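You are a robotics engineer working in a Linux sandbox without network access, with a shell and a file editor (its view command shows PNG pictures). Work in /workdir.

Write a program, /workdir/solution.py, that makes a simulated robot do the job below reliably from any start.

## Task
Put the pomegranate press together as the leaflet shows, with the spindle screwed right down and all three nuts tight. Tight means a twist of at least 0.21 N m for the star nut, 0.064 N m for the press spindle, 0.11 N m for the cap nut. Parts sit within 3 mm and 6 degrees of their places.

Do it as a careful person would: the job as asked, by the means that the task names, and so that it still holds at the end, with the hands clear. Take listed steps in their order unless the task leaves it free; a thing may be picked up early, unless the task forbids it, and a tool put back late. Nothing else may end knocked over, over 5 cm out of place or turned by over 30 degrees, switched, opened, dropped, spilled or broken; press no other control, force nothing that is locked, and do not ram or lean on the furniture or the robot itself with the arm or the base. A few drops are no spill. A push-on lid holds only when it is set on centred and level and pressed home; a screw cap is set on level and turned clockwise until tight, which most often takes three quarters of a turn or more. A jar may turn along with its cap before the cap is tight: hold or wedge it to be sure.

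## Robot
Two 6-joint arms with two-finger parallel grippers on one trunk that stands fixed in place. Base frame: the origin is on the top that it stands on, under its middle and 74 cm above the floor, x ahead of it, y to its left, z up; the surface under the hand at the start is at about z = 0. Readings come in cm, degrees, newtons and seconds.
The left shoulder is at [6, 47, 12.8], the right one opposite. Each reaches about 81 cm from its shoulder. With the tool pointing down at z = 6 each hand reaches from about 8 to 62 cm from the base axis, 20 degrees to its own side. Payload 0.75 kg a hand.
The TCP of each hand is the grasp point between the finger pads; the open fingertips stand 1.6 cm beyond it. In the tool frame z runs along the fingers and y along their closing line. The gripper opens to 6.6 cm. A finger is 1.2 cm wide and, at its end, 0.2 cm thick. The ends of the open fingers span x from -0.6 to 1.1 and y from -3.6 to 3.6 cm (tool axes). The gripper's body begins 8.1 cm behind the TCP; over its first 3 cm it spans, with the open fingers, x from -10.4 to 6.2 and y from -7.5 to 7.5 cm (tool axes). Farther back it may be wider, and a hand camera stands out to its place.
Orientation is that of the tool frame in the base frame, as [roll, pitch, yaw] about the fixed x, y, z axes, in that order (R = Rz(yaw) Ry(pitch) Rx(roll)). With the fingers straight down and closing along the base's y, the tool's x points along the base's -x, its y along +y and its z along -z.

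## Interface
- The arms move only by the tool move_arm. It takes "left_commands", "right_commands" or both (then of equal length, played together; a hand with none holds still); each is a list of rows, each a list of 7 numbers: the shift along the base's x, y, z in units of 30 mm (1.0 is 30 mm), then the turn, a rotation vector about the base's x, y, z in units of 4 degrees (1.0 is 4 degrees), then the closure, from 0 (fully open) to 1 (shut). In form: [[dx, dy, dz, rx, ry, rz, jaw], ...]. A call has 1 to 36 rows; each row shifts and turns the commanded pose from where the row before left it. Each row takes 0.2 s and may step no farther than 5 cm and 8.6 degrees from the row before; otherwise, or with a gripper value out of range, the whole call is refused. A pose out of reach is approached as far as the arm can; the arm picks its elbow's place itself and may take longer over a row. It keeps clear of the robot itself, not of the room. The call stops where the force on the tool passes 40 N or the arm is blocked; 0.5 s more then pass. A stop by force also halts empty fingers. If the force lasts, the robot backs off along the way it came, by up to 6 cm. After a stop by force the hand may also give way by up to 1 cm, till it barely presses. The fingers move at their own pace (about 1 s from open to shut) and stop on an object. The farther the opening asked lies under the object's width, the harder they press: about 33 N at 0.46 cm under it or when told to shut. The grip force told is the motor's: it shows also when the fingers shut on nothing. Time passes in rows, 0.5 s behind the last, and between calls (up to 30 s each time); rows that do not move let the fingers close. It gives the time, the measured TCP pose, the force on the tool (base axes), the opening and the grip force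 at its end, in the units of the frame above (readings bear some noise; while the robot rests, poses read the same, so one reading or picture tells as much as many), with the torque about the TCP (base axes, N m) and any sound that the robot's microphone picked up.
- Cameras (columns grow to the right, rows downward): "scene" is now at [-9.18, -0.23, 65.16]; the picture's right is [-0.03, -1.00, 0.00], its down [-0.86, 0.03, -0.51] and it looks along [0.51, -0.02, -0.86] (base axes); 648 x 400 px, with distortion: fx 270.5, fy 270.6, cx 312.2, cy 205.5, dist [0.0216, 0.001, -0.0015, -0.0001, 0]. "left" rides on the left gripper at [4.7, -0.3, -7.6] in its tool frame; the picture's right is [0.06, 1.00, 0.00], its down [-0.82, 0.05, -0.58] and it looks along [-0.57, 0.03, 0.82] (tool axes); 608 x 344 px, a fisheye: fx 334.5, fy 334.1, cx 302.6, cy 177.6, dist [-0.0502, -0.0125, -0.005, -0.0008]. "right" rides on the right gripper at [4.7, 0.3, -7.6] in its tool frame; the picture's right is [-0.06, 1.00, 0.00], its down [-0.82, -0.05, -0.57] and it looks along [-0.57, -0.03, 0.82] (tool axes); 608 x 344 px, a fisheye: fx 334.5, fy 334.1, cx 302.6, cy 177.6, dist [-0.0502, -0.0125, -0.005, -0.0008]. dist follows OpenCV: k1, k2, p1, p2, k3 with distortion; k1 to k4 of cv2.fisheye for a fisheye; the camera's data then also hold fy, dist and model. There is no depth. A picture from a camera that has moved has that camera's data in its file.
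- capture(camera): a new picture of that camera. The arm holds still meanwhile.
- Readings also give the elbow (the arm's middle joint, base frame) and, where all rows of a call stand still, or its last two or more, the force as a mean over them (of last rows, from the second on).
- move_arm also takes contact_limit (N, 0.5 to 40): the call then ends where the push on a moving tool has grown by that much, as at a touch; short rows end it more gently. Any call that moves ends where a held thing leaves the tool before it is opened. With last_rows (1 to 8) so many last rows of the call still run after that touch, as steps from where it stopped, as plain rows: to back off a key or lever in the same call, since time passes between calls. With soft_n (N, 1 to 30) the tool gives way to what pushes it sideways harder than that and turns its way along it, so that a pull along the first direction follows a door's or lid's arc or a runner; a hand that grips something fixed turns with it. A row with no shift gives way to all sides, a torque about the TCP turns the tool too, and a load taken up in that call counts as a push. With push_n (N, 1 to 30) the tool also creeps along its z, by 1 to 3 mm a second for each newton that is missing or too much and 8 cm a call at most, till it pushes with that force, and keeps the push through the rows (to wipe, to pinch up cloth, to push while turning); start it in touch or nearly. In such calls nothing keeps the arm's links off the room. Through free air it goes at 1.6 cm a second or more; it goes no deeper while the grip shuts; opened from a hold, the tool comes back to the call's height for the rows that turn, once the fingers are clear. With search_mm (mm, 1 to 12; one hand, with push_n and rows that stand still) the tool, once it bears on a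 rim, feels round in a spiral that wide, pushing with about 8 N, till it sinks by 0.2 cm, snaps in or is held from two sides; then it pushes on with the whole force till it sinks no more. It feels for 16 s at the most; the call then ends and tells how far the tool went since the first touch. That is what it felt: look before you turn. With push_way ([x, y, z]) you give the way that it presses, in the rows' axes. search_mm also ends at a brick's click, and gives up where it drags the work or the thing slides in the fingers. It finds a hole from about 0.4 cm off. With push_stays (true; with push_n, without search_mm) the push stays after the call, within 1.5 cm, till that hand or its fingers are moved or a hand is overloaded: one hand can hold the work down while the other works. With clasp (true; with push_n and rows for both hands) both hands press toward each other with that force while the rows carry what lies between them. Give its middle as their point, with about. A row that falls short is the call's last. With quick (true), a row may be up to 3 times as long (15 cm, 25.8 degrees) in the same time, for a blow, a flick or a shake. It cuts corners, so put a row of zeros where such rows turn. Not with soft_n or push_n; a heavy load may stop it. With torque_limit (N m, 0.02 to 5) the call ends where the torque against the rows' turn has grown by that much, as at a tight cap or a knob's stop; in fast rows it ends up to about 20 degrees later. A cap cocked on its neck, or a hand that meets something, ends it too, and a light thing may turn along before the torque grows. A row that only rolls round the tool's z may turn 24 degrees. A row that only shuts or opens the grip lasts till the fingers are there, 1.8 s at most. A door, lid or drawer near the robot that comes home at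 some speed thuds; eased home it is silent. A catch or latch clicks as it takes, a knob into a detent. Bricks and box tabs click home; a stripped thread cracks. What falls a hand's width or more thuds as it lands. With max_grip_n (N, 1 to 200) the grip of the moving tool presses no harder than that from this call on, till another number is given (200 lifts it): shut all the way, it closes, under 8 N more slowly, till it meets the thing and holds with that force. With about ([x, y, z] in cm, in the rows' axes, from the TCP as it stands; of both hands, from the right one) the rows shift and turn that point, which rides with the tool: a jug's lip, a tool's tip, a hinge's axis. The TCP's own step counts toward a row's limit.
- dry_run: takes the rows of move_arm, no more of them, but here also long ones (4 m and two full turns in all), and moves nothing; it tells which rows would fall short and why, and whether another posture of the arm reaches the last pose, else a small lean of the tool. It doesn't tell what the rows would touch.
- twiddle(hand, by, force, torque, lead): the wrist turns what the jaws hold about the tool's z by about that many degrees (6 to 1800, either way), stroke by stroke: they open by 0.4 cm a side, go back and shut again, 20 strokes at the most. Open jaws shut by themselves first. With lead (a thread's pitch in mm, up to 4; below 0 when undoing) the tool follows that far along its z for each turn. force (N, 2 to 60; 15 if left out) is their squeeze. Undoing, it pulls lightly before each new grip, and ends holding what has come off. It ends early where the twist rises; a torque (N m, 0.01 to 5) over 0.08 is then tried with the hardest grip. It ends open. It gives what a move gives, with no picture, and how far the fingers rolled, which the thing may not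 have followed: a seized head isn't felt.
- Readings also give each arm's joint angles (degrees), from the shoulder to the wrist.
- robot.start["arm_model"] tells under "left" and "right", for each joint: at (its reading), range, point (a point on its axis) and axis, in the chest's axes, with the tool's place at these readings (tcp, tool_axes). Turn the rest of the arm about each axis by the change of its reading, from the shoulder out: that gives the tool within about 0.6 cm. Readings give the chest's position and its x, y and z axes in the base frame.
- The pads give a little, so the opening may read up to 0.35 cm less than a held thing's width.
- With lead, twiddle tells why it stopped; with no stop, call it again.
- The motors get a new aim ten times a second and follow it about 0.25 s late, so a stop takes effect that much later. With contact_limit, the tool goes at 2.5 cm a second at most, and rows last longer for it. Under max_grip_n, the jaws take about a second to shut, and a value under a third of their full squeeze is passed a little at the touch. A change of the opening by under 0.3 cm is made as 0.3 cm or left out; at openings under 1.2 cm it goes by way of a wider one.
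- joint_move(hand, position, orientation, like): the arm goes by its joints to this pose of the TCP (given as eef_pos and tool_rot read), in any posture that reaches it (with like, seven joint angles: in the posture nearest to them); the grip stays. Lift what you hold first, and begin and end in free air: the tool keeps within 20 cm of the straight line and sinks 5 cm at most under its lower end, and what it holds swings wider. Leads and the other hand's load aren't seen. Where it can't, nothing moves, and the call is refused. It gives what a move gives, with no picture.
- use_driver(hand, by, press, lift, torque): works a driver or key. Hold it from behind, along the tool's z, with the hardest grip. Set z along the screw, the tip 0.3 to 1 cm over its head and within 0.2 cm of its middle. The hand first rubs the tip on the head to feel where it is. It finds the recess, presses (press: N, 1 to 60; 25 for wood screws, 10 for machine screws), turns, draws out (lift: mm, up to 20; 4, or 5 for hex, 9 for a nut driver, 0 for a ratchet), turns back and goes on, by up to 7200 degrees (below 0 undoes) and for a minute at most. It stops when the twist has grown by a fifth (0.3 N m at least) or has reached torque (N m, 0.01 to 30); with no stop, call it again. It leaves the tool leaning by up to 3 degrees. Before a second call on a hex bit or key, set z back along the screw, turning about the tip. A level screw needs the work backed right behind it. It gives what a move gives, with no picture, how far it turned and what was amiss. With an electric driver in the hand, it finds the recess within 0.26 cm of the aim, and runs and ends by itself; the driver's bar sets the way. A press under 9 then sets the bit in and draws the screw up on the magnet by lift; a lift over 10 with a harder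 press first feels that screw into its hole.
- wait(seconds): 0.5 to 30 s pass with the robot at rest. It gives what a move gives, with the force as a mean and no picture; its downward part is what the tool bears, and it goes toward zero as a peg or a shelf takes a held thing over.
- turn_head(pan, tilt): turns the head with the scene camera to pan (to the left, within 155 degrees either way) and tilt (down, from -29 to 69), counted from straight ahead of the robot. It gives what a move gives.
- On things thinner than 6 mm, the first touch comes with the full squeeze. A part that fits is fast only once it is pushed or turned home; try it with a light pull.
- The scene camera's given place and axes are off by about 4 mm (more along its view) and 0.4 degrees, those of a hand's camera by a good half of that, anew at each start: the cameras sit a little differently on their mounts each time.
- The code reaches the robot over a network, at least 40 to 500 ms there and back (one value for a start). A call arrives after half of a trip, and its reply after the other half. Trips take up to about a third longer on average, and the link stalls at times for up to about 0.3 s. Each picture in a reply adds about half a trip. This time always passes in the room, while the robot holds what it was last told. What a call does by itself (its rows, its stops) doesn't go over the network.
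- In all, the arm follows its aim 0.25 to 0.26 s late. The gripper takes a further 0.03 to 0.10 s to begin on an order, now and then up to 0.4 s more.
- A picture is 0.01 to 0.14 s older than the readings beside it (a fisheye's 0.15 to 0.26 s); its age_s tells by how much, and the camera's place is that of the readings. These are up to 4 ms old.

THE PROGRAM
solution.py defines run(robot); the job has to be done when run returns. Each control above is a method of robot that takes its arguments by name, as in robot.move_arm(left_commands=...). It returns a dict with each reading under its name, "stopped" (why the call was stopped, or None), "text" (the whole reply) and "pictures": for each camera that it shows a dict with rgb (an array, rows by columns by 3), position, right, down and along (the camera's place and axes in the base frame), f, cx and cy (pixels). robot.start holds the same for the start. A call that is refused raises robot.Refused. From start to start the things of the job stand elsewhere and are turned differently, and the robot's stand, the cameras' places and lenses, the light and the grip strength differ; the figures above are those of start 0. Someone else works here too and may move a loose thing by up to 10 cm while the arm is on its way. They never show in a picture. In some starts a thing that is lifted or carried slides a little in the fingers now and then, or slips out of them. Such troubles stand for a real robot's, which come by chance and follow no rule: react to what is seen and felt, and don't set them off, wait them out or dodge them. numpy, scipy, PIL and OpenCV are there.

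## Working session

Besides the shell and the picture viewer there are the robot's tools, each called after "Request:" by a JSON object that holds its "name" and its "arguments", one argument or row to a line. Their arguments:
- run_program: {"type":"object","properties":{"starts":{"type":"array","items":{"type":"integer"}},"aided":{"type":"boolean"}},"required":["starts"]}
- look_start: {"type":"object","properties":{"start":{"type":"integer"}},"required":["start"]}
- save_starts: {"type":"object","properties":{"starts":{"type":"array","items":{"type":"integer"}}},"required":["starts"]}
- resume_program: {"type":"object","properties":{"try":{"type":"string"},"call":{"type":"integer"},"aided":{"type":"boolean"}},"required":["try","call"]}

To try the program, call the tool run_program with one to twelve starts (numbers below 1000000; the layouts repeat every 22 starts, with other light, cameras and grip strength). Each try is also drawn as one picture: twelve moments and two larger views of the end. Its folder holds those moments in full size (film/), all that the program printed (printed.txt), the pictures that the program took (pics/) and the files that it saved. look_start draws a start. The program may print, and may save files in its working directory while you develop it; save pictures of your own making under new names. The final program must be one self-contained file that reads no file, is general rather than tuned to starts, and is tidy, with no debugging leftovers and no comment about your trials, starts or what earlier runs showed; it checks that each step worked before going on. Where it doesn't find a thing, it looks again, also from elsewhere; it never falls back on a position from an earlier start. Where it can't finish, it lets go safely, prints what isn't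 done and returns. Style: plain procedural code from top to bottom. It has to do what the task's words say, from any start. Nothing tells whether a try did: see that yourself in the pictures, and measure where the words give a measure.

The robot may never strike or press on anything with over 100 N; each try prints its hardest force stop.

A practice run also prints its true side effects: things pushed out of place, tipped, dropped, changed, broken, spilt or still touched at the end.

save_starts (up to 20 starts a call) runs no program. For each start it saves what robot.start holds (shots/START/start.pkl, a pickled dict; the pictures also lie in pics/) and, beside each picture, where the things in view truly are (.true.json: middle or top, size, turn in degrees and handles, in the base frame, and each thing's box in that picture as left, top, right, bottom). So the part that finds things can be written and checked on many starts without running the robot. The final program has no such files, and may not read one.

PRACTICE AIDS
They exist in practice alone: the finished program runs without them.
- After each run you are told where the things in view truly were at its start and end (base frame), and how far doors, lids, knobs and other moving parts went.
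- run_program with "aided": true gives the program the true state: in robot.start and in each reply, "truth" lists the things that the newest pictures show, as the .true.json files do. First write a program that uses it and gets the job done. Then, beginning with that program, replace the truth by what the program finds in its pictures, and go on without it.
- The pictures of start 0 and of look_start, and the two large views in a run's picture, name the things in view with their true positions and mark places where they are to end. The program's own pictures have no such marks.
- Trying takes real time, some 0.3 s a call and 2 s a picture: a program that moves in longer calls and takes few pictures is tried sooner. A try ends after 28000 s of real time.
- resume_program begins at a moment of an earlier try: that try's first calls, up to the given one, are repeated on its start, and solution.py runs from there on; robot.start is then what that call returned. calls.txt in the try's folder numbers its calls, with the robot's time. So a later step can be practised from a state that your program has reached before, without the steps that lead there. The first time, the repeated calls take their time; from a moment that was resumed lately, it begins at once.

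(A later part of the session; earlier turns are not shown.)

```bash
cd /workdir && ls && wc -l src/*.py && cat src/a_geo.py src/c_arm.py
```

```text
both.sh
build.py
dv.py
e1.py
e2.py
e3.py
e4.py
e5.py
ed.py
fits
fm.py
ghost.py
lg.py
mont.py
mt.py
old
pics
plot.py
rp.py
runs
shots
solution.py
src
st.py
stack.py
start0
t1.py
t2.py
t3.py
t4.py
t5.py
t6.py
t7.py
t_base.py
t_err.py
t_err2.py
t_fing.py
t_lag.py
t_p1.py
t_p2.py
t_parts.py
t_plan.py
top.py
tr.py
v
z1.py
z2.py
z3.py
z4.py
z5.py
z6.py
z7.py
z8.py
   148 src/a_geo.py
   119 src/b_solid.py
    66 src/c_arm.py
   149 src/d_fit.py
   166 src/e_parts.py
   158 src/f_room.py
   198 src/g_move.py
   161 src/h_look.py
   304 src/i_find.py
   195 src/j_take.py
   319 src/k_put.py
   125 src/l_move.py
   160 src/m_run.py
    89 src/x_bot.py
    93 src/x_cal.py
    12 src/x_cam.py
    46 src/x_dev.py
    33 src/x_kin.py
    92 src/x_tail.py
    33 src/x_view.py
  2666 total
import itertools
from types import SimpleNamespace as Record

import cv2
import numpy as np
from scipy.ndimage import binary_fill_holes, maximum_filter
from scipy.optimize import least_squares, linear_sum_assignment
from scipy.spatial import ConvexHull
from scipy.spatial.transform import Rotation

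# ---------------------------------------------------------------- poses (cm, degrees, 4 x 4 matrices)

UP = np.array([0.0, 0.0, 1.0])


def norm(v):
    return np.linalg.norm(v, axis=-1)


def unit(v):
    v = np.asarray(v, float)
    return v / np.maximum(norm(v), 1e-9)[..., None]


def rot(vector):
    return Rotation.from_rotvec(vector, degrees=True).as_matrix()


def rotvec(R):
    return Rotation.from_matrix(R[:3, :3]).as_rotvec(degrees=True)


def pose(p=(0, 0, 0), R=None):
    T = np.eye(4)
    T[:3, 3] = p
    if R is not None:
        T[:3, :3] = R
    return T


def spin(degrees):
    c, s = np.cos(np.radians(degrees)), np.sin(np.radians(degrees))
    return np.array([[c, -s, 0, 0], [s, c, 0, 0], [0, 0, 1, 0], [0, 0, 0, 1.0]])


def flat(x, y, z=0.0, yaw=0.0):
    return pose((x, y, z)) @ spin(yaw)


def inv(T):
    return pose(-T[:3, :3].T @ T[:3, 3], T[:3, :3].T)


def apply(T, points):
    return np.asarray(points, float) @ T[:3, :3].T + T[:3, 3]


def shifted(T, by):
    return pose(T[:3, 3] + by, T[:3, :3])


def raised(T, height):
    return shifted(T, UP * height)


def as_six(T):
    return np.r_[T[:3, 3], rotvec(T)]


def from_six(six):
    return pose(six[:3], rot(six[3:]))


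def bearing(v):
    return float(np.degrees(np.arctan2(v[1], v[0])))


def yaw_of(T):
    return bearing(T[:3, 0])


def tilt_of(T):
    return float(np.degrees(np.arccos(np.clip(T[2, 2], -1, 1))))


def wrap(degrees, period=360.0):
    return (degrees + period / 2) % period - period / 2


def circle(radius, count, at=(0, 0)):
    a = np.arange(count) * 2 * np.pi / count
    return np.c_[np.cos(a), np.sin(a)] * np.reshape(radius, (-1, 1)) + at


# ---------------------------------------------------------------- cameras


def lens_of(picture):
    return Record(f=np.array([picture["f"], picture.get("fy", picture["f"])]),
                  c=np.array([picture["cx"], picture["cy"]]), dist=np.asarray(picture["dist"], float),
                  fisheye=picture["model"] == "fisheye", size=np.array(picture["rgb"].shape[1::-1]))


def camera_pose(picture):
    axes = np.array([picture["right"], picture["down"], picture["along"]], float).T
    return pose(picture["position"], Rotation.from_matrix(axes).as_matrix())


def project(lens, points):
    """Pixels of points given in the camera's own axes."""
    x, y, z = points[..., 0], points[..., 1], points[..., 2]
    k = lens.dist
    if lens.fisheye:
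        r = np.maximum(np.hypot(x, y), 1e-9)
        a = np.minimum(np.arctan2(r, z), 1.35)
        a2 = a * a
        s = a * (1 + a2 * (k[0] + a2 * (k[1] + a2 * (k[2] + a2 * k[3])))) / r
        return np.stack([x * s, y * s], -1) * lens.f + lens.c
    z = np.maximum(z, 1e-3)
    x, y = np.clip(x / z, -3, 3), np.clip(y / z, -3, 3)
    r2 = x * x + y * y
    s = 1 + r2 * (k[0] + r2 * (k[1] + r2 * k[4]))
    return np.stack([x * s + 2 * k[2] * x * y + k[3] * (r2 + 2 * x * x),
                     y * s + k[2] * (r2 + 2 * y * y) + 2 * k[3] * x * y], -1) * lens.f + lens.c


def pixel_rays(lens, pixels):
    """Unit rays through pixels, in the camera's own axes."""
    K = np.array([[lens.f[0], 0, lens.c[0]], [0, lens.f[1], lens.c[1]], [0, 0, 1]])
    pixels = np.asarray(pixels, float).reshape(-1, 1, 2)
    undistort = cv2.fisheye.undistortPoints if lens.fisheye else cv2.undistortPoints
    xy = undistort(pixels, K, lens.dist).reshape(-1, 2)
    return unit(np.c_[xy, np.ones(len(xy))])


def in_picture(lens, pixels, margin=3):
    inside = np.all((pixels > margin) & (pixels < lens.size - 1 - margin), axis=-1)
    if lens.fisheye:
        inside &= norm(pixels - lens.c) < 0.94 * lens.f[0]
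    return inside


def sample(image, pixels):
    flat_pixels = pixels.reshape(-1, 2).astype(np.float32)
    count = len(flat_pixels)
    grid = np.resize(flat_pixels, (count // 1024 + 1, 1024, 2))
    values = cv2.remap(image, grid, None, cv2.INTER_LINEAR, borderMode=cv2.BORDER_REPLICATE)
    return values.reshape((-1,) + image.shape[2:])[:count].reshape(pixels.shape[:-1] + image.shape[2:])
from a_geo import *
# ---------------------------------------------------------------- arm geometry

UPPER_ARM, FOREARM, WRIST_TO_TCP, CRANK = 30.594, 30.0, 19.97, 11.25
SHOULDER = {"left": np.array([6.0, 47.0, 12.8]), "right": np.array([6.0, -47.0, 12.8])}
JOINT_LOW = np.array([-165.0, -98, 5, -120, 6, -170])
JOINT_HIGH = np.array([165.0, 66, 172, 120, 123.5, 170])
JOINT_MIDDLE = np.array([0.0, 0, 90, 0, 85, 0])


def nod(degrees):
    c, s = np.cos(np.radians(degrees)), np.sin(np.radians(degrees))
    return np.array([[c, 0, s, 0], [0, 1, 0, 0], [-s, 0, c, 0], [0, 0, 0, 1.0]])


def arm_links(side, q):
    """Frames of the upper arm, the forearm and the tool."""
    upper = pose(SHOULDER[side]) @ spin(q[0]) @ nod(q[1] + CRANK)
    fore = upper @ pose(UP * UPPER_ARM) @ nod(q[2] - CRANK)
    return upper, fore, fore @ pose(UP * FOREARM) @ spin(q[3]) @ nod(q[4]) @ spin(q[5]) @ pose(UP * WRIST_TO_TCP)


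def forward(side, q):
    return arm_links(side, q)[2]


def inverse(side, T):
    """Joint angles with the elbow up, or None where the wrist does not reach."""
    wrist = T[:3, 3] - T[:3, 2] * WRIST_TO_TCP - SHOULDER[side]
    cosine = (wrist @ wrist - UPPER_ARM ** 2 - FOREARM ** 2) / (2 * UPPER_ARM * FOREARM)
    if abs(cosine) > 1:
        return None
    bend = np.arccos(cosine)
    rise = np.arctan2(norm(wrist[:2]), wrist[2]) - np.arctan2(FOREARM * np.sin(bend), UPPER_ARM + FOREARM * cosine)
    waist, rise, bend = bearing(wrist), np.degrees(rise), np.degrees(bend)
    M = (spin(waist) @ nod(rise + bend)).T @ T
    return np.array([waist, rise - CRANK, bend + CRANK, bearing(M[:2, 2]), tilt_of(M), bearing((-M[2, 0], M[2, 1]))])


def within_limits(q, margin=0.0):
    return q is not None and bool(np.all(q > JOINT_LOW + margin) and np.all(q < JOINT_HIGH - margin))


def true_pose(arm, q):
    """Where the tool really is at these motor angles."""
    return forward(arm.side, q + arm.errors[:6] + arm.errors[6:] * (q - JOINT_MIDDLE) / 100)


def hand_pose(arm):
    return true_pose(arm, arm.q)


def motor_angles(arm, T):
    q = inverse(arm.side, T)
    if q is None:
        return None
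    return JOINT_MIDDLE + (q - arm.errors[:6] - JOINT_MIDDLE) / (1 + arm.errors[6:] / 100)


def tool_pose(point, azimuth, lean=0.0):
    """Fingers down, camera facing the azimuth; a lean swings the fingertips that way."""
    return flat(*point, azimuth) @ nod(180 - lean)


def read_pose(reply, side):
    return pose(reply[side + "_eef_pos"], Rotation.from_euler("xyz", reply[side + "_tool_rot"], degrees=True).as_matrix())
```

```bash
cd /workdir && cat src/k_put.py
```

```text
from j_take import *
# ---------------------------------------------------------------- putting parts on

GOOD_MATCH, POOR_MATCH = 0.3, 0.15


def measure_held(job, arm, view, radius):
    """Fits the held part to a picture. Where it fits badly, it may have swung between the pads."""
    hold, found = arm.load.parent, []
    start, hold.sigma = hold.T, np.array([0.2, 0.1, 0.2, 1.5, 3, 3])
    for swing in (0, -7, 7, -15, 15, -25, 25):
        hold.prior = hold.T = start @ nod(swing)
        match = search(view, hold, [arm.load], [], radius, (-4, 0, 4) if is_keyed(arm.load) else (0,))
        found.append((match * (0.75 if swing else 1), match, hold.T))
        if found[0][0] > GOOD_MATCH:
            break
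    _, match, hold.T = best_of(found)
    hold.sigma = np.zeros(6)
    return match


def measure_base(job, arm, view, radius):
    """Fits the base, with the parts on it, to a picture. Where it fits badly, it may have been pushed aside."""
    base, found = job.things["base"], []
    start = flat(*base.T[:2, 3], 0, yaw_of(base.T))
    for reach, turns, weight in ((radius, (0,), 1), (3.0, range(-18, 19, 3), 0.85)):
        base.prior = base.T = start
        base.sigma = np.array([reach, reach, 0.12, 0.25, 0.25, 2 * reach])
        match = search(view, base, with_parts(job, base), [arm.load] if arm.load else [], reach, turns)
        found.append((match * weight, match, base.T))
        if match > GOOD_MATCH:
            break
    _, match, base.T = best_of(found)
    base.sigma = np.zeros(6)
    return match


def turn_on_seat(thing):
    turn = yaw_of(inv(thing.holder.T) @ world(thing))
    return round(turn / thing.spec.turn) * thing.spec.turn if is_keyed(thing) else turn


def lined_up(arm):
    """The tool's pose that has the held part on its seat, with the least turn from how it is now."""
    thing = arm.load
    return thing.holder.T @ flat(*thing.seat, turn_on_seat(thing)) @ inv(in_hand(arm))


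def height_over(arm, T):
    """How far the held part is above the place that it has with the tool at T."""
    return -miss(arm, T, in_hand(arm)[:3, 3])[2]


def wiggle(job, arm, start, end, radius, twist=0.0):
    """Goes from one pose to another close by while the wrist swings the held part round in a rosette."""
    point, t = in_hand(arm)[:3, 3], np.linspace(0, 1, 32)
    swing = radius * np.sin(np.pi * t) ** 0.7
    offsets = np.c_[swing * np.cos(7.5 * np.pi * t), swing * np.sin(7.5 * np.pi * t), twist * np.sin(4 * np.pi * t)]
    J = np.array([-miss(arm, hand_pose(arm), point, arm.q + 0.1 * np.eye(6)[j])[[0, 1, 5]] for j in (3, 4, 5)]).T / 0.1
    path = arm.q + np.linspace(fine_step(arm, start, point), fine_step(arm, end, point), 32)
    path[:, 3:] += np.clip(np.linalg.solve(J, offsets.T).T, -20, 20)
    follow(job, arm, list(path), free=False)


def lower(job, arm, T, height, first_radius=0.0):
    """Takes the held part down to a height over its place, feeling round where it catches. False if it stays caught."""
    for radius in (first_radius, 0.22, 0.35, 0.55):
        if radius:
            twist = 7 * radius * (arm.load.kind in ("pan", "bar", "grip"))
            wiggle(job, arm, raised(T, height_over(arm, T) - 0.05), raised(T, height), radius, twist)
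        else:
            slide(job, arm, raised(T, height), 0.4, free=False)
        print('   down', round(height, 2), radius, round(height_over(arm, T), 2), miss(arm, T, in_hand(arm)[:3, 3])[:2], job.reply[arm.side + '_force'])  #DBG
        if height_over(arm, T) < max(height, -0.05) + 0.45:
            return True
    return False


def carry_over(job, arm, wrist=None):
    """Brings the held part over its seat, if asked with the wrist's roll near some angle."""
    thing = arm.load
    choices = [(score - (0 if wrist is None else abs(motor_angles(arm, T)[5] - wrist) / 60), T)
               for score, T in seat_choices(job, arm, thing, inv(in_hand(arm))) if score > -0.2]
    room = surroundings(job, arm)
    for _, T in sorted(choices, key=lambda choice: -choice[0])[:6]:
        if plan(arm, room, raised(T, thing.depth + HOVER), 0.9):
            return travel(job, arm, raised(T, thing.depth + HOVER))
    raise Trouble(f"the {thing.name} can't be brought to its place")


def look_past_load(job, arm, view):
    """A picture from a little aside, where the held part hides less of the base."""
    base, here, room = job.things["base"], hand_pose(arm), surroundings(job, arm)
    choices = []
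    for shift in lattice((-9, 9), (-9, 9), (0, 0), 3):
        if ease(arm, room, [shifted(here, shift)]) > 0.5:
            shown = visible_edges(view, frame(shifted(base.T, -shift), shape=base.shape), [arm.load])
            choices.append((len(shown.index) - 5 * norm(shift), shifted(here, shift)))
    if choices:
        slide(job, arm, best_of(choices)[1])
    return hand_view(job, arm)


def line_up(job, arm):
    """Brings the held part just over its guide. Gives the tool's pose with the part on its seat."""
    thing = arm.load
    hides_base = thing.kind == "pan"
    view = hand_view(job, arm)
    held = measure_held(job, arm, view, 0.7)
    base = measure_base(job, arm, look_past_load(job, arm, view) if hides_base else view, 0.8)
    print('  line up', round(held, 2), round(base, 2), as_six(thing.parent.T))  #DBG
    if held < 0.12 or base < 0.2:
        raise Trouble(f"the {thing.name} or its place is not seen as it should be")
    if hides_base or norm(miss(arm, lined_up(arm))[:2]) > 1:
        slide(job, arm, raised(lined_up(arm), thing.depth + HOVER))
    slide(job, arm, raised(lined_up(arm), thing.depth + 0.6), 0.5)
    view = hand_view(job, arm)
    thing.held_match = measure_held(job, arm, view, 0.25)
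    if not hides_base:
        measure_base(job, arm, view, 0.25)
    debug_truth(job, arm)  #DBG
    T = lined_up(arm)
    settle(job, arm, raised(T, thing.depth + 0.3), in_hand(arm)[:3, 3])
    return T


def stages(thing, down_to):
    """Heights over the seat by which the part is lowered, each with the swing that eases it past an edge there."""
    last, steps = down_to - 0.3, [(thing.depth - 0.7, 0.13)]
    if thing.spec.entry == ROD_TOP:
        steps += [(THREAD_END + 0.3 - thing.seat[2], 0), (THREAD_END - 0.6 - thing.seat[2], 0.16)]
    steps += [(height, 0) for height in np.arange(steps[-1][0] - 1.6, last + 0.5, -1.6)]
    steps = [step for step in steps if step[0] > last + 0.05]
    return steps + [(last, 0 if steps else 0.13)]


def stays_level(job, arm):
    """A part with two holes tips between the pads if one of them has missed its rod."""
    before = in_hand(arm)
    match = measure_held(job, arm, hand_view(job, arm), 0.3)
    print('   level', round(match, 2), round(arm.load.held_match, 2), as_six(inv(before) @ in_hand(arm)))  #DBG
    return match > 0.55 * arm.load.held_match and tilt_of(inv(before) @ in_hand(arm)) < 4


def enter(job, arm, down_to):
    """Threads the held part onto its guide and lowers it to this height over its seat. Gives the seated pose."""
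    thing = arm.load
    first, *others = stages(thing, down_to)
    for _ in range(3):
        T = line_up(job, arm)
        entered = lower(job, arm, T, *first) and (not is_keyed(thing) or stays_level(job, arm))
        if entered and all(lower(job, arm, T, *stage) for stage in others):
            return T
        rise(job, arm, thing.depth + HOVER - height_over(arm, T))
    raise Trouble(f"the {thing.name} does not go into its place")


def centre_on_seat(job, arm, T):
    """Sets a part that has play on its seat down in the middle of that play."""
    point = in_hand(arm)[:3, 3]
    settle(job, arm, raised(T, min(height_over(arm, T), 0.3) + 0.25), point, 0.04)
    follow(job, arm, [arm.q + fine_step(arm, raised(T, -0.15), point)], free=False)
    print('   centred', miss(arm, T, point), job.reply[arm.side + '_force'])  #DBG


def twist_of(job, arm):
    """The torque against turning clockwise."""
    return -float(np.dot(job.reply[arm.side + "_ft_torque"], hand_pose(arm)[:3, 2]))


def find_square(job, arm):
    """Lowers the grip onto the spindle's square and turns it there till it drops over it."""
    T = enter(job, arm, 1.5)
    slide(job, arm, raised(T, 0.6), 0.4, free=False)
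    top = max(height_over(arm, T), 1.15)
    for _ in range(27):
        if height_over(arm, T) < top - 0.3 or twist_of(job, arm) > 0.16:
            break
        before, T = T, T @ in_hand(arm) @ spin(-7) @ inv(in_hand(arm))
        wiggle(job, arm, raised(before, top - 0.6), raised(T, top - 0.7), 0.11)
        print('   keying', round(top, 2), round(height_over(arm, T), 2), round(miss(arm, T)[5], 1), round(twist_of(job, arm), 2))  #DBG
    if not lower(job, arm, lined_up(arm) @ spin(-1), -0.3):
        raise Trouble("the grip does not go over the square")


def put_on(job, arm):
    """Puts the held part on the base and lets go of it."""
    thing = arm.load
    if thing.kind == "grip":
        carry_over(job, arm, wrist=-60)
        find_square(job, arm)
    else:
        carry_over(job, arm)
        T = enter(job, arm, thing.spec.slack)
        if thing.kind in ("cup", "catcher", "disc", "basket", "plunger"):
            centre_on_seat(job, arm, T)
    relax(job, arm)
    thing.T, thing.parent, arm.load = raised(flat(*thing.seat, turn_on_seat(thing)), thing.spec.slack), thing.holder, None
    set_gap(job, arm, thing.spec.opening - 0.6)
    rise(job, arm, 3)


def measure_seated(job, arm, thing):
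    """Fits the base and a part on it to a new picture. Gives the part's match and its pose on the base."""
    view, found = hand_view(job, arm), []
    thing.parent = None
    if measure_base(job, arm, view, 0.4) > POOR_MATCH:
        for height in (0, 0.6, 1.2):
            body = frame(raised(flat(*thing.seat, yaw_of(thing.T)), height), parent=thing.holder, shape=thing.shape)
            body.name = thing.name  #DBG
            body.sigma = np.array([0.1, 0.1, 0.4, 1, 1, 0 if thing.kind in ROUND else 10])
            others = [other for other in with_parts(job, thing.holder) if other is not thing]
            match = search(view, body, [body], others, 0.4, ANY_TURN.get(thing.kind, (0,)))
            found.append((match * (1 if height <= thing.spec.slack else 0.8), body.T))
    thing.parent = thing.holder
    print('  seated', *[f'{m:.2f}@{T[2, 3] - thing.seat[2]:.2f}' for m, T in found], best_of(found + [(0, thing.T)])[1][:2, 3] - thing.seat[:2], truly(job, thing))  #DBG
    return best_of(found + [(0, thing.T)])


def check_seated(job, arm, thing):
    """Makes sure, if need be from several sides, that the part is on its seat. If it is not, it counts as loose again."""
    looks, turn = [], yaw_of(thing.T)
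    for side in (None, 0, 70, -70):
        if side is not None:
            middle = middle_of(thing.shape, world(thing))
            bring_camera(job, arm, middle, 18, tool_pose(middle, bearing(middle - SHOULDER[arm.side]) + side))
        match, T = measure_seated(job, arm, thing)
        height = T[2, 3] - thing.seat[2]
        in_place = -0.6 < height < thing.spec.slack + 0.55 and tilt_of(T) < 4
        in_place &= norm(T[:2, 3] - thing.seat[:2]) < 0.45 and not (is_keyed(thing) and abs(wrap(yaw_of(T) - turn)) > 5)
        looks.append((match, T))
        if in_place and match > (0.18 if side is None else POOR_MATCH):
            thing.T = flat(*thing.seat, turn if is_keyed(thing) else yaw_of(T))
            thing.T = raised(thing.T, max(height, 0) * (thing.kind in THREADS))
            return
    match, T = best_of(looks)
    thing.T, thing.parent, thing.seen = thing.holder.T @ T, None, match > 0.22
    thing.measured = thing.seen
    raise Trouble(f"the {thing.name} is not on its seat")


# ---------------------------------------------------------------- screwing

STROKE = 150.0
THREADS = {"star": Record(tight=0.21, height=1.85), "spindle": Record(tight=0.064, height=5.8),
           "cap": Record(tight=0.11, height=2.0)}


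def upright_over(arm, thing, xy):
    """The tool's pose for turning a screwed part whose axis is at xy on the base."""
    point = (*xy, thing.seat[2] + THREADS[thing.kind].height)
    poses = [thing.holder.T @ tool_pose(point, azimuth) for azimuth in (90, -90)]
    poses = [(-abs(q[5]), T) for T in poses for q in [motor_angles(arm, T)] if within_limits(q)]
    if not poses:
        raise Trouble(f"the {thing.name} is out of reach")
    return best_of(poses)[1]


def straddle(job, arm, thing):
    """Puts the open fingers round a screwed part, with the wrist's axis on the part's."""
    set_gap(job, arm, thing.spec.width + 1.5)
    approach(job, arm, raised(upright_over(arm, thing, thing.seat[:2]), 3.5))
    if not arm.aim_known:
        regain_aim(job, arm)
    for height in (1.0, 0.0):
        match, T = measure_seated(job, arm, thing)
        trusted = match > 0.2 and norm(T[:2, 3] - thing.seat[:2]) < 0.35
        goal = raised(upright_over(arm, thing, T[:2, 3] if trusted else thing.seat[:2]), height)
        slide(job, arm, goal, 0.5)
        settle(job, arm, goal, (0, 0, 0.7), 0.05 + 0.1 * height)
    relax(job, arm)


def run_down(job, arm, thing):
    """Turns the part in long strokes till it meets its seat. The light grip slips there before the base can turn."""
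    spec = thing.spec
    for _ in range(11):
        roll(job, arm, -STROKE - arm.q[5])
        close_on(job, arm, thing, spec, 15 / spec.width)
        free = roll(job, arm, STROKE - arm.q[5], torque_limit=0.06)
        print('   stroke', round(arm.q[5]), arm.gap, round(twist_of(job, arm), 2), job.reply[arm.side + '_force'], job.reply[arm.side + '_finger_force'])  #DBG
        set_gap(job, arm, spec.width + 1.1)
        if not free:
            break


def tighten(job, arm, thing, wanted):
    """Turns on in small steps with a hard grip, bearing down so that the base stays put. Gives the twist reached."""
    close_on(job, arm, thing, thing.spec, 200)
    follow(job, arm, [motor_angles(arm, raised(hand_pose(arm), -0.5))], free=False)
    twists, reached = [0.0, 0.0], 0.0
    for step in range(16):
        roll(job, arm, 3)
        twists.append(twist_of(job, arm))
        reached = max(reached, np.mean(twists[-3:]))
        if reached >= wanted or (step > 8 and reached < 0.08):
            break
    print('   tighten', round(reached, 2), np.array(twists[2:]), arm.gap, job.reply[arm.side + '_force'], job.reply[arm.side + '_finger_force'])  #DBG
    relax(job, arm)
    set_gap(job, arm, thing.spec.width + 1.5)
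    return reached


def screw_down(job, arm, thing):
    """Screws a part that rests on its thread right down. The twist aimed at allows for the wrist's own friction."""
    tight, twist, snug = THREADS[thing.kind].tight, 0.0, False
    for _ in range(10):
        straddle(job, arm, thing)
        if snug:
            twist = tighten(job, arm, thing, tight + 0.1)
        else:
            run_down(job, arm, thing)
        rise(job, arm, 3.5)
        snug = not snug or twist > 0.1
        if twist > tight + 0.075:
            thing.T = flat(*thing.seat, yaw_of(thing.T))
            measure_seated(job, arm, thing)  #DBG
            return
    raise Trouble(f"the {thing.name} does not get tight")
```

```bash
cd /workdir && cat src/j_take.py src/m_run.py
```

```text
from i_find import *
# ---------------------------------------------------------------- how each part is held and where it goes


def part(width, pinch, grips, seats, entry, turn=15, force=200, opening=2.0, leans=(0, 10, 20, 30, 40, -10, -20),
         lift=1.5, slack=0.0):
    """width: across the fingers; pinch: the point between the pads that does the gripping; grips: (x, y, z, azimuth) on
    the part; seats: its places on the base; entry: the height at which it meets its guide; turn: its symmetry;
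    slack: how far over its seat it is let go."""
    return Record(width=width, pinch=np.array(pinch, float), grips=grips, seats=seats, entry=entry, turn=turn,
                  force=force, opening=min(width + opening, FULL_GAP), leans=leans, lift=lift, slack=slack)


def on_rods(z):
    return [(x, 0, z) for x in RODS]


BESIDE_EARS = [(*xy, 1.2, bearing(xy) + side) for xy in circle(4.56, 12)[[1, 5, 7, 11]] for side in (-90, 90)]
SLANTS = (45, 55, 35, 65, 25, -45, -55, -35, -65)
PARTS = {
    "cup": part(4.72, (0.3, 0, 0.5), [(0, 0, 2.9, 0)], [(*CUP_RING, 1.4)], 1.7, force=12),
    "catcher": part(5.42, (0.3, 0, 0.7), [(0, 0, 1.9, 0)], [(*CUP_RING, 3.65)], 5.4, force=12),
    "pan": part(0.24, (0.4, 0, 1.05), BESIDE_EARS, [(0, 0, 6.2)], ROD_TOP, turn=360, leans=(0, 10, -10, 20)),
    "disc": part(5.44, (0.4, 0, 1.25), [(0, 0, 0.65, 0)], [(0, 0, 6.62)], 7.5, force=20, leans=(0, 8, -8)),
    "basket": part(0.23, (0.3, 0, 0.5), [(0, 2.95, 4.6, 0), (0, -2.95, 4.6, 0)], [(0, 0, 6.62)], 7.85),
    "plunger": part(1.6, (0.3, 0, 0.5), [(0, 0, 5.0, 0)], [(0, 0, 7.82)], 12.15, force=20),
    "tube": part(1.6, (0.3, 0, 0.5), [(0, 0, 5.2, 0), (0, 0, 7.5, 0)], on_rods(6.62), ROD_TOP, lift=3.5),
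    "bar": part(3.18, (0.3, 0, 0.7), [(x, 0, 1.3, 0) for x in (0, -3, 3)], [(0, 0, 15.72)], ROD_TOP, turn=180),
    "washer": part(1.6, (0.45, 0, 1.3), [(0, 0, 0.1, 0)], on_rods(17.5), ROD_TOP, opening=1.2, slack=1.1),
    "star": part(3.0, (0.2, 0, 0.9), [(0, 0, 1.15, 90)], on_rods(17.7), ROD_TOP, turn=60, force=20, opening=1.6,
                 leans=(0, 10, -10, 20), slack=0.9),
    "spindle": part(2.6, (0.3, 0, 0.9), [(0, 0, 5.0, 0)], [(0, 0, 13.8)], 17.5, opening=1.4, leans=SLANTS, lift=3.5,
                    slack=1.5),
    "grip": part(5.6, (0.3, 0, 1.25), [(0, 0, 0.65, 0)], [(0, 0, 19.8)], 22.0, turn=30, force=20, leans=(0, 8, -8)),
    "cap": part(2.2, (0.3, 0, 1.15), [(0, 0, 0.85, 0)], [(0, 0, 21.0)], 22.0, leans=(0, 10, -10), slack=0.65),
    "lying tube": part(1.6, (0.3, 0, 1.15), [(0, 0, 5.2, 0)], on_rods(6.62), ROD_TOP, leans=SLANTS, lift=2.5),
}
BY_THE_SHAFT = part(1.13, (0.4, 0, 1.15), [(0, 0, z, 0) for z in (2.6, 1.9, 1.2)], [], 0, opening=1.0, lift=2.5)
HOVER = 1.8


def set_goal(thing):
    """Chooses how the part is to be held and where it goes, by how it stands now."""
    thing.lying = tilt_of(world(thing)) > 45 or thing.kind == "spindle"
    thing.spec = PARTS.get("lying " * thing.lying + thing.kind, PARTS[thing.kind])
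    thing.seat = thing.spec.seats[thing.number]
    thing.depth = thing.spec.entry - thing.seat[2]


# ---------------------------------------------------------------- taking parts up


def grasp_pose(spec, grip, lean):
    """The tool's pose in the part's axes."""
    return tool_pose(grip[:3], grip[3], lean) @ pose(-spec.pinch)


def ease(arm, room, poses, floor=0.0):
    """How comfortable a set of tool poses is: below zero if one of them is blocked or out of reach."""
    if poses[0][2, 2] > -0.3 or apply(poses[0], room.hand[:, :3])[:, 2].min() < floor + 0.22:
        return -9.0
    angles = [motor_angles(arm, T) for T in poses]
    if not all(within_limits(q, 1.5) for q in angles):
        return -9.0
    slack = min(np.minimum(q - JOINT_LOW, JOINT_HIGH - q).min() for q in angles)
    gap = min(clearance(room, T) for T in poses)
    return gap + 0.1 if gap < 0.3 else min(gap, 1.5) + min(slack, 15) / 15 + 0.5 - max(abs(q[3]) for q in angles) / 180


def best_of(choices):
    return max(choices, key=lambda choice: choice[0], default=(-9, None))


def room_for(job, arm, thing, spec):
    """The surroundings of the open hand at a part. The fingers may reach into the pan once that is on the base."""
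    pan = job.things["pan"]
    return surroundings(job, arm, [thing] + [pan] * pan.done, spec.opening, load=False)


def pick_choices(job, arm, thing, spec, grasp, place):
    """The tool's poses that take the part from this place with this grasp. Those that have failed count less."""
    room, floor = room_for(job, arm, thing, spec), min(apply(place, thing.shape.corners)[:, 2].min(), 0)
    choices = []
    for turn in range(0, 360, spec.turn):
        T = place @ spin(turn) @ grasp
        failures = sum(norm(as_six(inv(T) @ failed) / (3, 3, 3, 25, 25, 40)) < 1 for failed in thing.failed)
        choices.append((ease(arm, room, [T, raised(T, 3), raised(T, 6)], floor) * 0.5 ** failures, T))
    return choices


def seat_choices(job, arm, thing, grasp):
    """The tool's poses that have the part on its seat with this grasp."""
    room = room_for(job, arm, thing, thing.spec)
    heights = np.linspace(1, thing.depth + HOVER, 4)
    turns = range(0, 360, thing.spec.turn if is_keyed(thing) else 15)
    poses = [thing.holder.T @ pose(thing.seat) @ spin(turn) @ grasp for turn in turns]
    return [(ease(arm, room, [raised(T, h) for h in heights]), T) for T in poses]


def is_keyed(thing):
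    return thing.kind in ("pan", "bar")


def choose_grasp(job, arm, thing, place):
    """The tool's pose that takes the part from this place so that it can be put on its seat."""
    spec, choices = thing.spec, []
    for rank, lean in enumerate(spec.leans):
        for order, grip in enumerate(spec.grips):
            grasp = grasp_pose(spec, grip, lean)
            score, T = best_of(pick_choices(job, arm, thing, spec, grasp, place))
            if score > 0:
                score = min(score, best_of(seat_choices(job, arm, thing, grasp))[0])
                choices.append((score * 0.9 ** rank * 0.99 ** order, T))
        if best_of(choices)[0] > 3 * 0.9 ** (rank + 1):
            break
    return best_of(choices)


def neighbours(job, thing):
    centre = world(thing)[:3, 3]
    return [other for other in job.things.values() if other is not thing and other.seen
            and norm(world(other)[:3, 3] - centre) < 25]


def measure_loose(job, arm, thing, radius, turns=(0,)):
    """Fits a loose part to a new picture; it counts as lost if it isn't there."""
    view, others = hand_view(job, arm), neighbours(job, thing)
    match, T = match_on_table(view, thing, thing.T, others, radius, turns)
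    colour = colour_match(view, thing.kind, T, others, job.edge)
    print('  look', round(match, 2), round(colour, 2), (T - thing.T)[:3, 3], round(wrap(yaw_of(T) - yaw_of(thing.T))))  #DBG
    if match < (0.19 if radius > 1 else 0.12) or match * colour < 0.03:
        thing.not_at.append(thing.T[:3, 3])
        thing.seen, thing.racked = False, thing.racked and len(thing.not_at) < 2
        raise Trouble(f"the {thing.name} is not where it was seen")
    thing.T, thing.measured = T, True


def look_closely(job, arm, thing, T):
    """Measures the part from a pose like the one that is to take it."""
    set_gap(job, arm, FULL_GAP)
    size = np.ptp(apply(thing.T, thing.shape.corners), axis=0).max()
    bring_camera(job, arm, middle_of(thing.shape, thing.T), 13 + 0.5 * size, T @ nod(max(0, 125 - tilt_of(T @ arm.mount))))
    if tilt_of(thing.T) > 20:
        turns = (-10, -5, 0, 5, 10, 173, 180, 187)
    else:
        turns = (0,) if thing.kind in ROUND else ANY_TURN.get(thing.kind, (-10, -5, 0, 5, 10))
    measure_loose(job, arm, thing, 2.8, turns)


def take(job, arm, thing, spec, T):
    """Looks at the part, grips it with the tool at about this pose, and lifts it."""
    grasp = inv(thing.T) @ T
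    look_closely(job, arm, thing, T)
    score, T = best_of([(score - 0.02 * norm(rotvec(other @ inv(T))), other)
                        for score, other in pick_choices(job, arm, thing, spec, grasp, thing.T) if score > -0.1])
    if T is None:
        raise Trouble(f"the {thing.name} can't be taken that way")
    thing.failed.append(T)
    grasp, before = inv(thing.T) @ T, thing.T
    set_gap(job, arm, spec.opening)
    top = apply(thing.T, thing.shape.corners)[:, 2].max()
    above = raised(T, max(top + 2.6 - T[2, 3], 2))
    approach(job, arm, above)
    settle(job, arm, above, tolerance=0.2)
    measure_loose(job, arm, thing, 0.8)
    T = raised(thing.T @ grasp, (before - thing.T)[2, 3] / 2)
    slide(job, arm, T, 0.5)
    settle(job, arm, T, spec.pinch, 0.12)
    measure_loose(job, arm, thing, 0.4)
    print('  at grasp', (inv(hand_pose(arm)) @ thing.T - inv(grasp))[:3, 3], miss(arm, T))  #DBG
    if norm(miss(arm, T, spec.pinch)[:3]) > 0.6:
        raise Trouble(f"the hand does not get to the {thing.name}")
    pinch(job, arm, thing, spec, grasp)
    thing.failed.pop()
    thing.not_at.clear()
    rise(job, arm, spec.lift)


def close_on(job, arm, thing, spec, force):
    """Shuts the fingers, and makes sure that they have the part between them."""
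    set_gap(job, arm, 0, force)
    if not max(spec.width - 0.45, 0.1) < arm.gap < spec.width + 0.45:
        set_gap(job, arm, spec.opening)
        raise Trouble(f"the fingers did not close on the {thing.name}")


def pinch(job, arm, thing, spec, grasp):
    """Takes hold of the part, which draws it into the middle between the fingers."""
    held = inv(hand_pose(arm)) @ world(thing)
    held[1, 3] -= apply(held @ grasp, spec.pinch)[1]
    close_on(job, arm, thing, spec, spec.force)
    print('  gap', arm.gap, job.reply[arm.side + '_finger_force'])  #DBG
    thing.parent, thing.racked, thing.measured = frame(pose(spec.pinch), parent=arm.hand), False, False
    thing.T = pose(-spec.pinch) @ held
    arm.load, arm.load_gap = thing, arm.gap
from l_move import *
# ---------------------------------------------------------------- the job

STEPS = ["cup", "catcher", "pan", "disc", "basket", "plunger", "tube 1", "tube 2", "bar", "washer 1", "washer 2",
         "star 1", "star 2", "spindle", "grip", "cap"]


def new_thing(name, holder):
    kind = name.split()[0]
    thing = frame(flat(WALL, 0), shape=SHAPES[kind])
    vars(thing).update(name=name, kind=kind, number=int(name.endswith("2")), holder=holder, seen=False, measured=False,
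                       racked=kind in ("tube", "washer"), not_at=[], failed=[], done=False)
    return thing


def new_job(robot):
    base = new_thing("base", None)
    things = {"base": base, **{name: new_thing(name, base) for name in ["leaflet", "rack"] + STEPS}}
    return Record(robot=robot, reply=robot.start, arms={side: new_arm(robot.start, side) for side in SHOULDER},
                  things=things, clutter=[(35, 0, 70, ROD_TOP)], head_shift=np.zeros(3), edge=0.0)


def look_round(job):
    """Takes both arms out of the way and finds what is on the table."""
    for arm in job.arms.values():
        park(job, arm)
    for pan in (-30, 20, 0):
        if pan == 0 or not all(job.things[kind].seen for kind in LARGE):
            view = head_view(job, pan)
            survey(job, view)
    print('  survey', job.scores, [name for name, thing in job.things.items() if not thing.seen])  #DBG
    return view


def get_ready(job):
    """Finds everything, and calibrates the right arm and the head's camera on the base."""
    base, right = job.things["base"], job.arms["right"]
    for arm in job.arms.values():
        if not arm.aim_known:
            regain_aim(job, arm)
        park(job, arm)
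    view = head_view(job)
    survey(job, view)
    if not all(job.things[kind].seen for kind in ("base", "leaflet", "rack")):
        view = look_round(job)
    if not base.seen:
        raise Trouble("the base is not to be seen")
    print('  survey', job.scores, [name for name, thing in job.things.items() if not thing.seen])  #DBG
    calibrate_mount(job, right)
    before = base.T
    calibrate_arm(job, right, base, 7)
    shift = (base.T - before)[:3, 3] * (1, 1, 0)
    if norm(shift) < 2.5:
        job.head_shift += shift
        for other in [view.camera] + [thing for thing in job.things.values() if thing is not base and thing.seen]:
            other.T = shifted(other.T, shift)
    sweep(job, [job.things[name] for name in STEPS], 5)
    map_clutter(job, view)


def find(job, thing):
    """Looks for a part that has not been seen yet, or was not where it had been."""
    if thing.kind != "spindle":
        look_round(job)
    sweep(job, [thing], 20)
    if not thing.seen:
        thing.not_at.clear()
        raise Trouble(f"the {thing.name} is not to be found")
    look_round(job)


def move_aside(job, thing, score):
    """Takes the part to a place on the table where the right hand gets a better hold of it, if there is one."""
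    right, left = job.arms["right"], job.arms["left"]
    park(job, right)
    giver = left if thing.T[1, 3] > -10 else right
    if not giver.calibrated:
        calibrate_mount(job, giver)
        calibrate_arm(job, giver, thing, 5)
    holds = [thing.spec] + [BY_THE_SHAFT] * (thing.kind == "spindle")
    better, way = best_of([choose_handover(job, giver, thing, spec) for spec in holds])
    print('  handover', giver.side, round(better, 2), way and (way[0].width, way[2][:2, 3]))  #DBG
    if better > max(score, 0):
        spec, T, place = way
        take(job, giver, thing, spec, T)
        set_down(job, giver, place)
        park(job, left)


def fetch(job, arm, thing):
    """Gets the part into the hand, so that it can be put on its seat."""
    if not thing.seen:
        find(job, thing)
    set_goal(thing)
    job.clutter = [post for post in job.clutter if norm(post[:2] - middle_of(thing.shape, thing.T)[:2]) > 5]
    score, T = choose_grasp(job, arm, thing, thing.T)
    print('  grasp', round(score, 2))  #DBG
    if score < 0.6:
        move_aside(job, thing, score)
        score, T = choose_grasp(job, arm, thing, thing.T)
    if score <= 0:
        raise Trouble(f"the {thing.name} can't be taken")
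    take(job, arm, thing, thing.spec, T)


def fit_part(job, thing):
    """Goes on with a part from wherever it is now: on the table, in the hand or on its seat."""
    arm = job.arms["right"]
    if is_loose(thing):
        if thing.name == "tube 1":
            draw_base_near(job, arm)
        fetch(job, arm, thing)
    if arm.load is thing:
        put_on(job, arm)
    check_seated(job, arm, thing)
    if thing.kind in THREADS:
        screw_down(job, arm, thing)
    thing.done = True


def free_hands(job):
    """Stands whatever is still held on the table, and takes the hands away."""
    for arm in job.arms.values():
        if arm.load is not None:
            rise(job, arm, 3)
            for place in table_places(job, arm.load, [arm]):
                score, place = put_choice(job, arm, arm.load, inv(in_hand(arm)), place)
                if score > 1:
                    set_down(job, arm, place)
                    break
        elif arm.jaw == 1:
            set_gap(job, arm, min(arm.gap + 1.2, FULL_GAP))
        park(job, arm)


def keep_trying(job, step, *arguments):
    """Does a step, and after trouble begins it afresh. False if it does not work."""
    for attempt in range(8):
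        try:
            if attempt:
                free_hands(job)
                look_round(job)
            step(job, *arguments)
            return True
        except Trouble as trouble:
            print(f"Trouble: {trouble}.")
    return False


def run(robot):
    job = new_job(robot)
    if keep_trying(job, get_ready):
        mark(job, 'ready')  #DBG
        for name in STEPS:
            if not keep_trying(job, fit_part, job.things[name]):
                break
            mark(job, name)  #DBG
    keep_trying(job, free_hands)
    left_over = [name for name in STEPS if not job.things[name].done]
    print("Not fitted: " + ", ".join(left_over) + "." if left_over else "The press is put together.")
```

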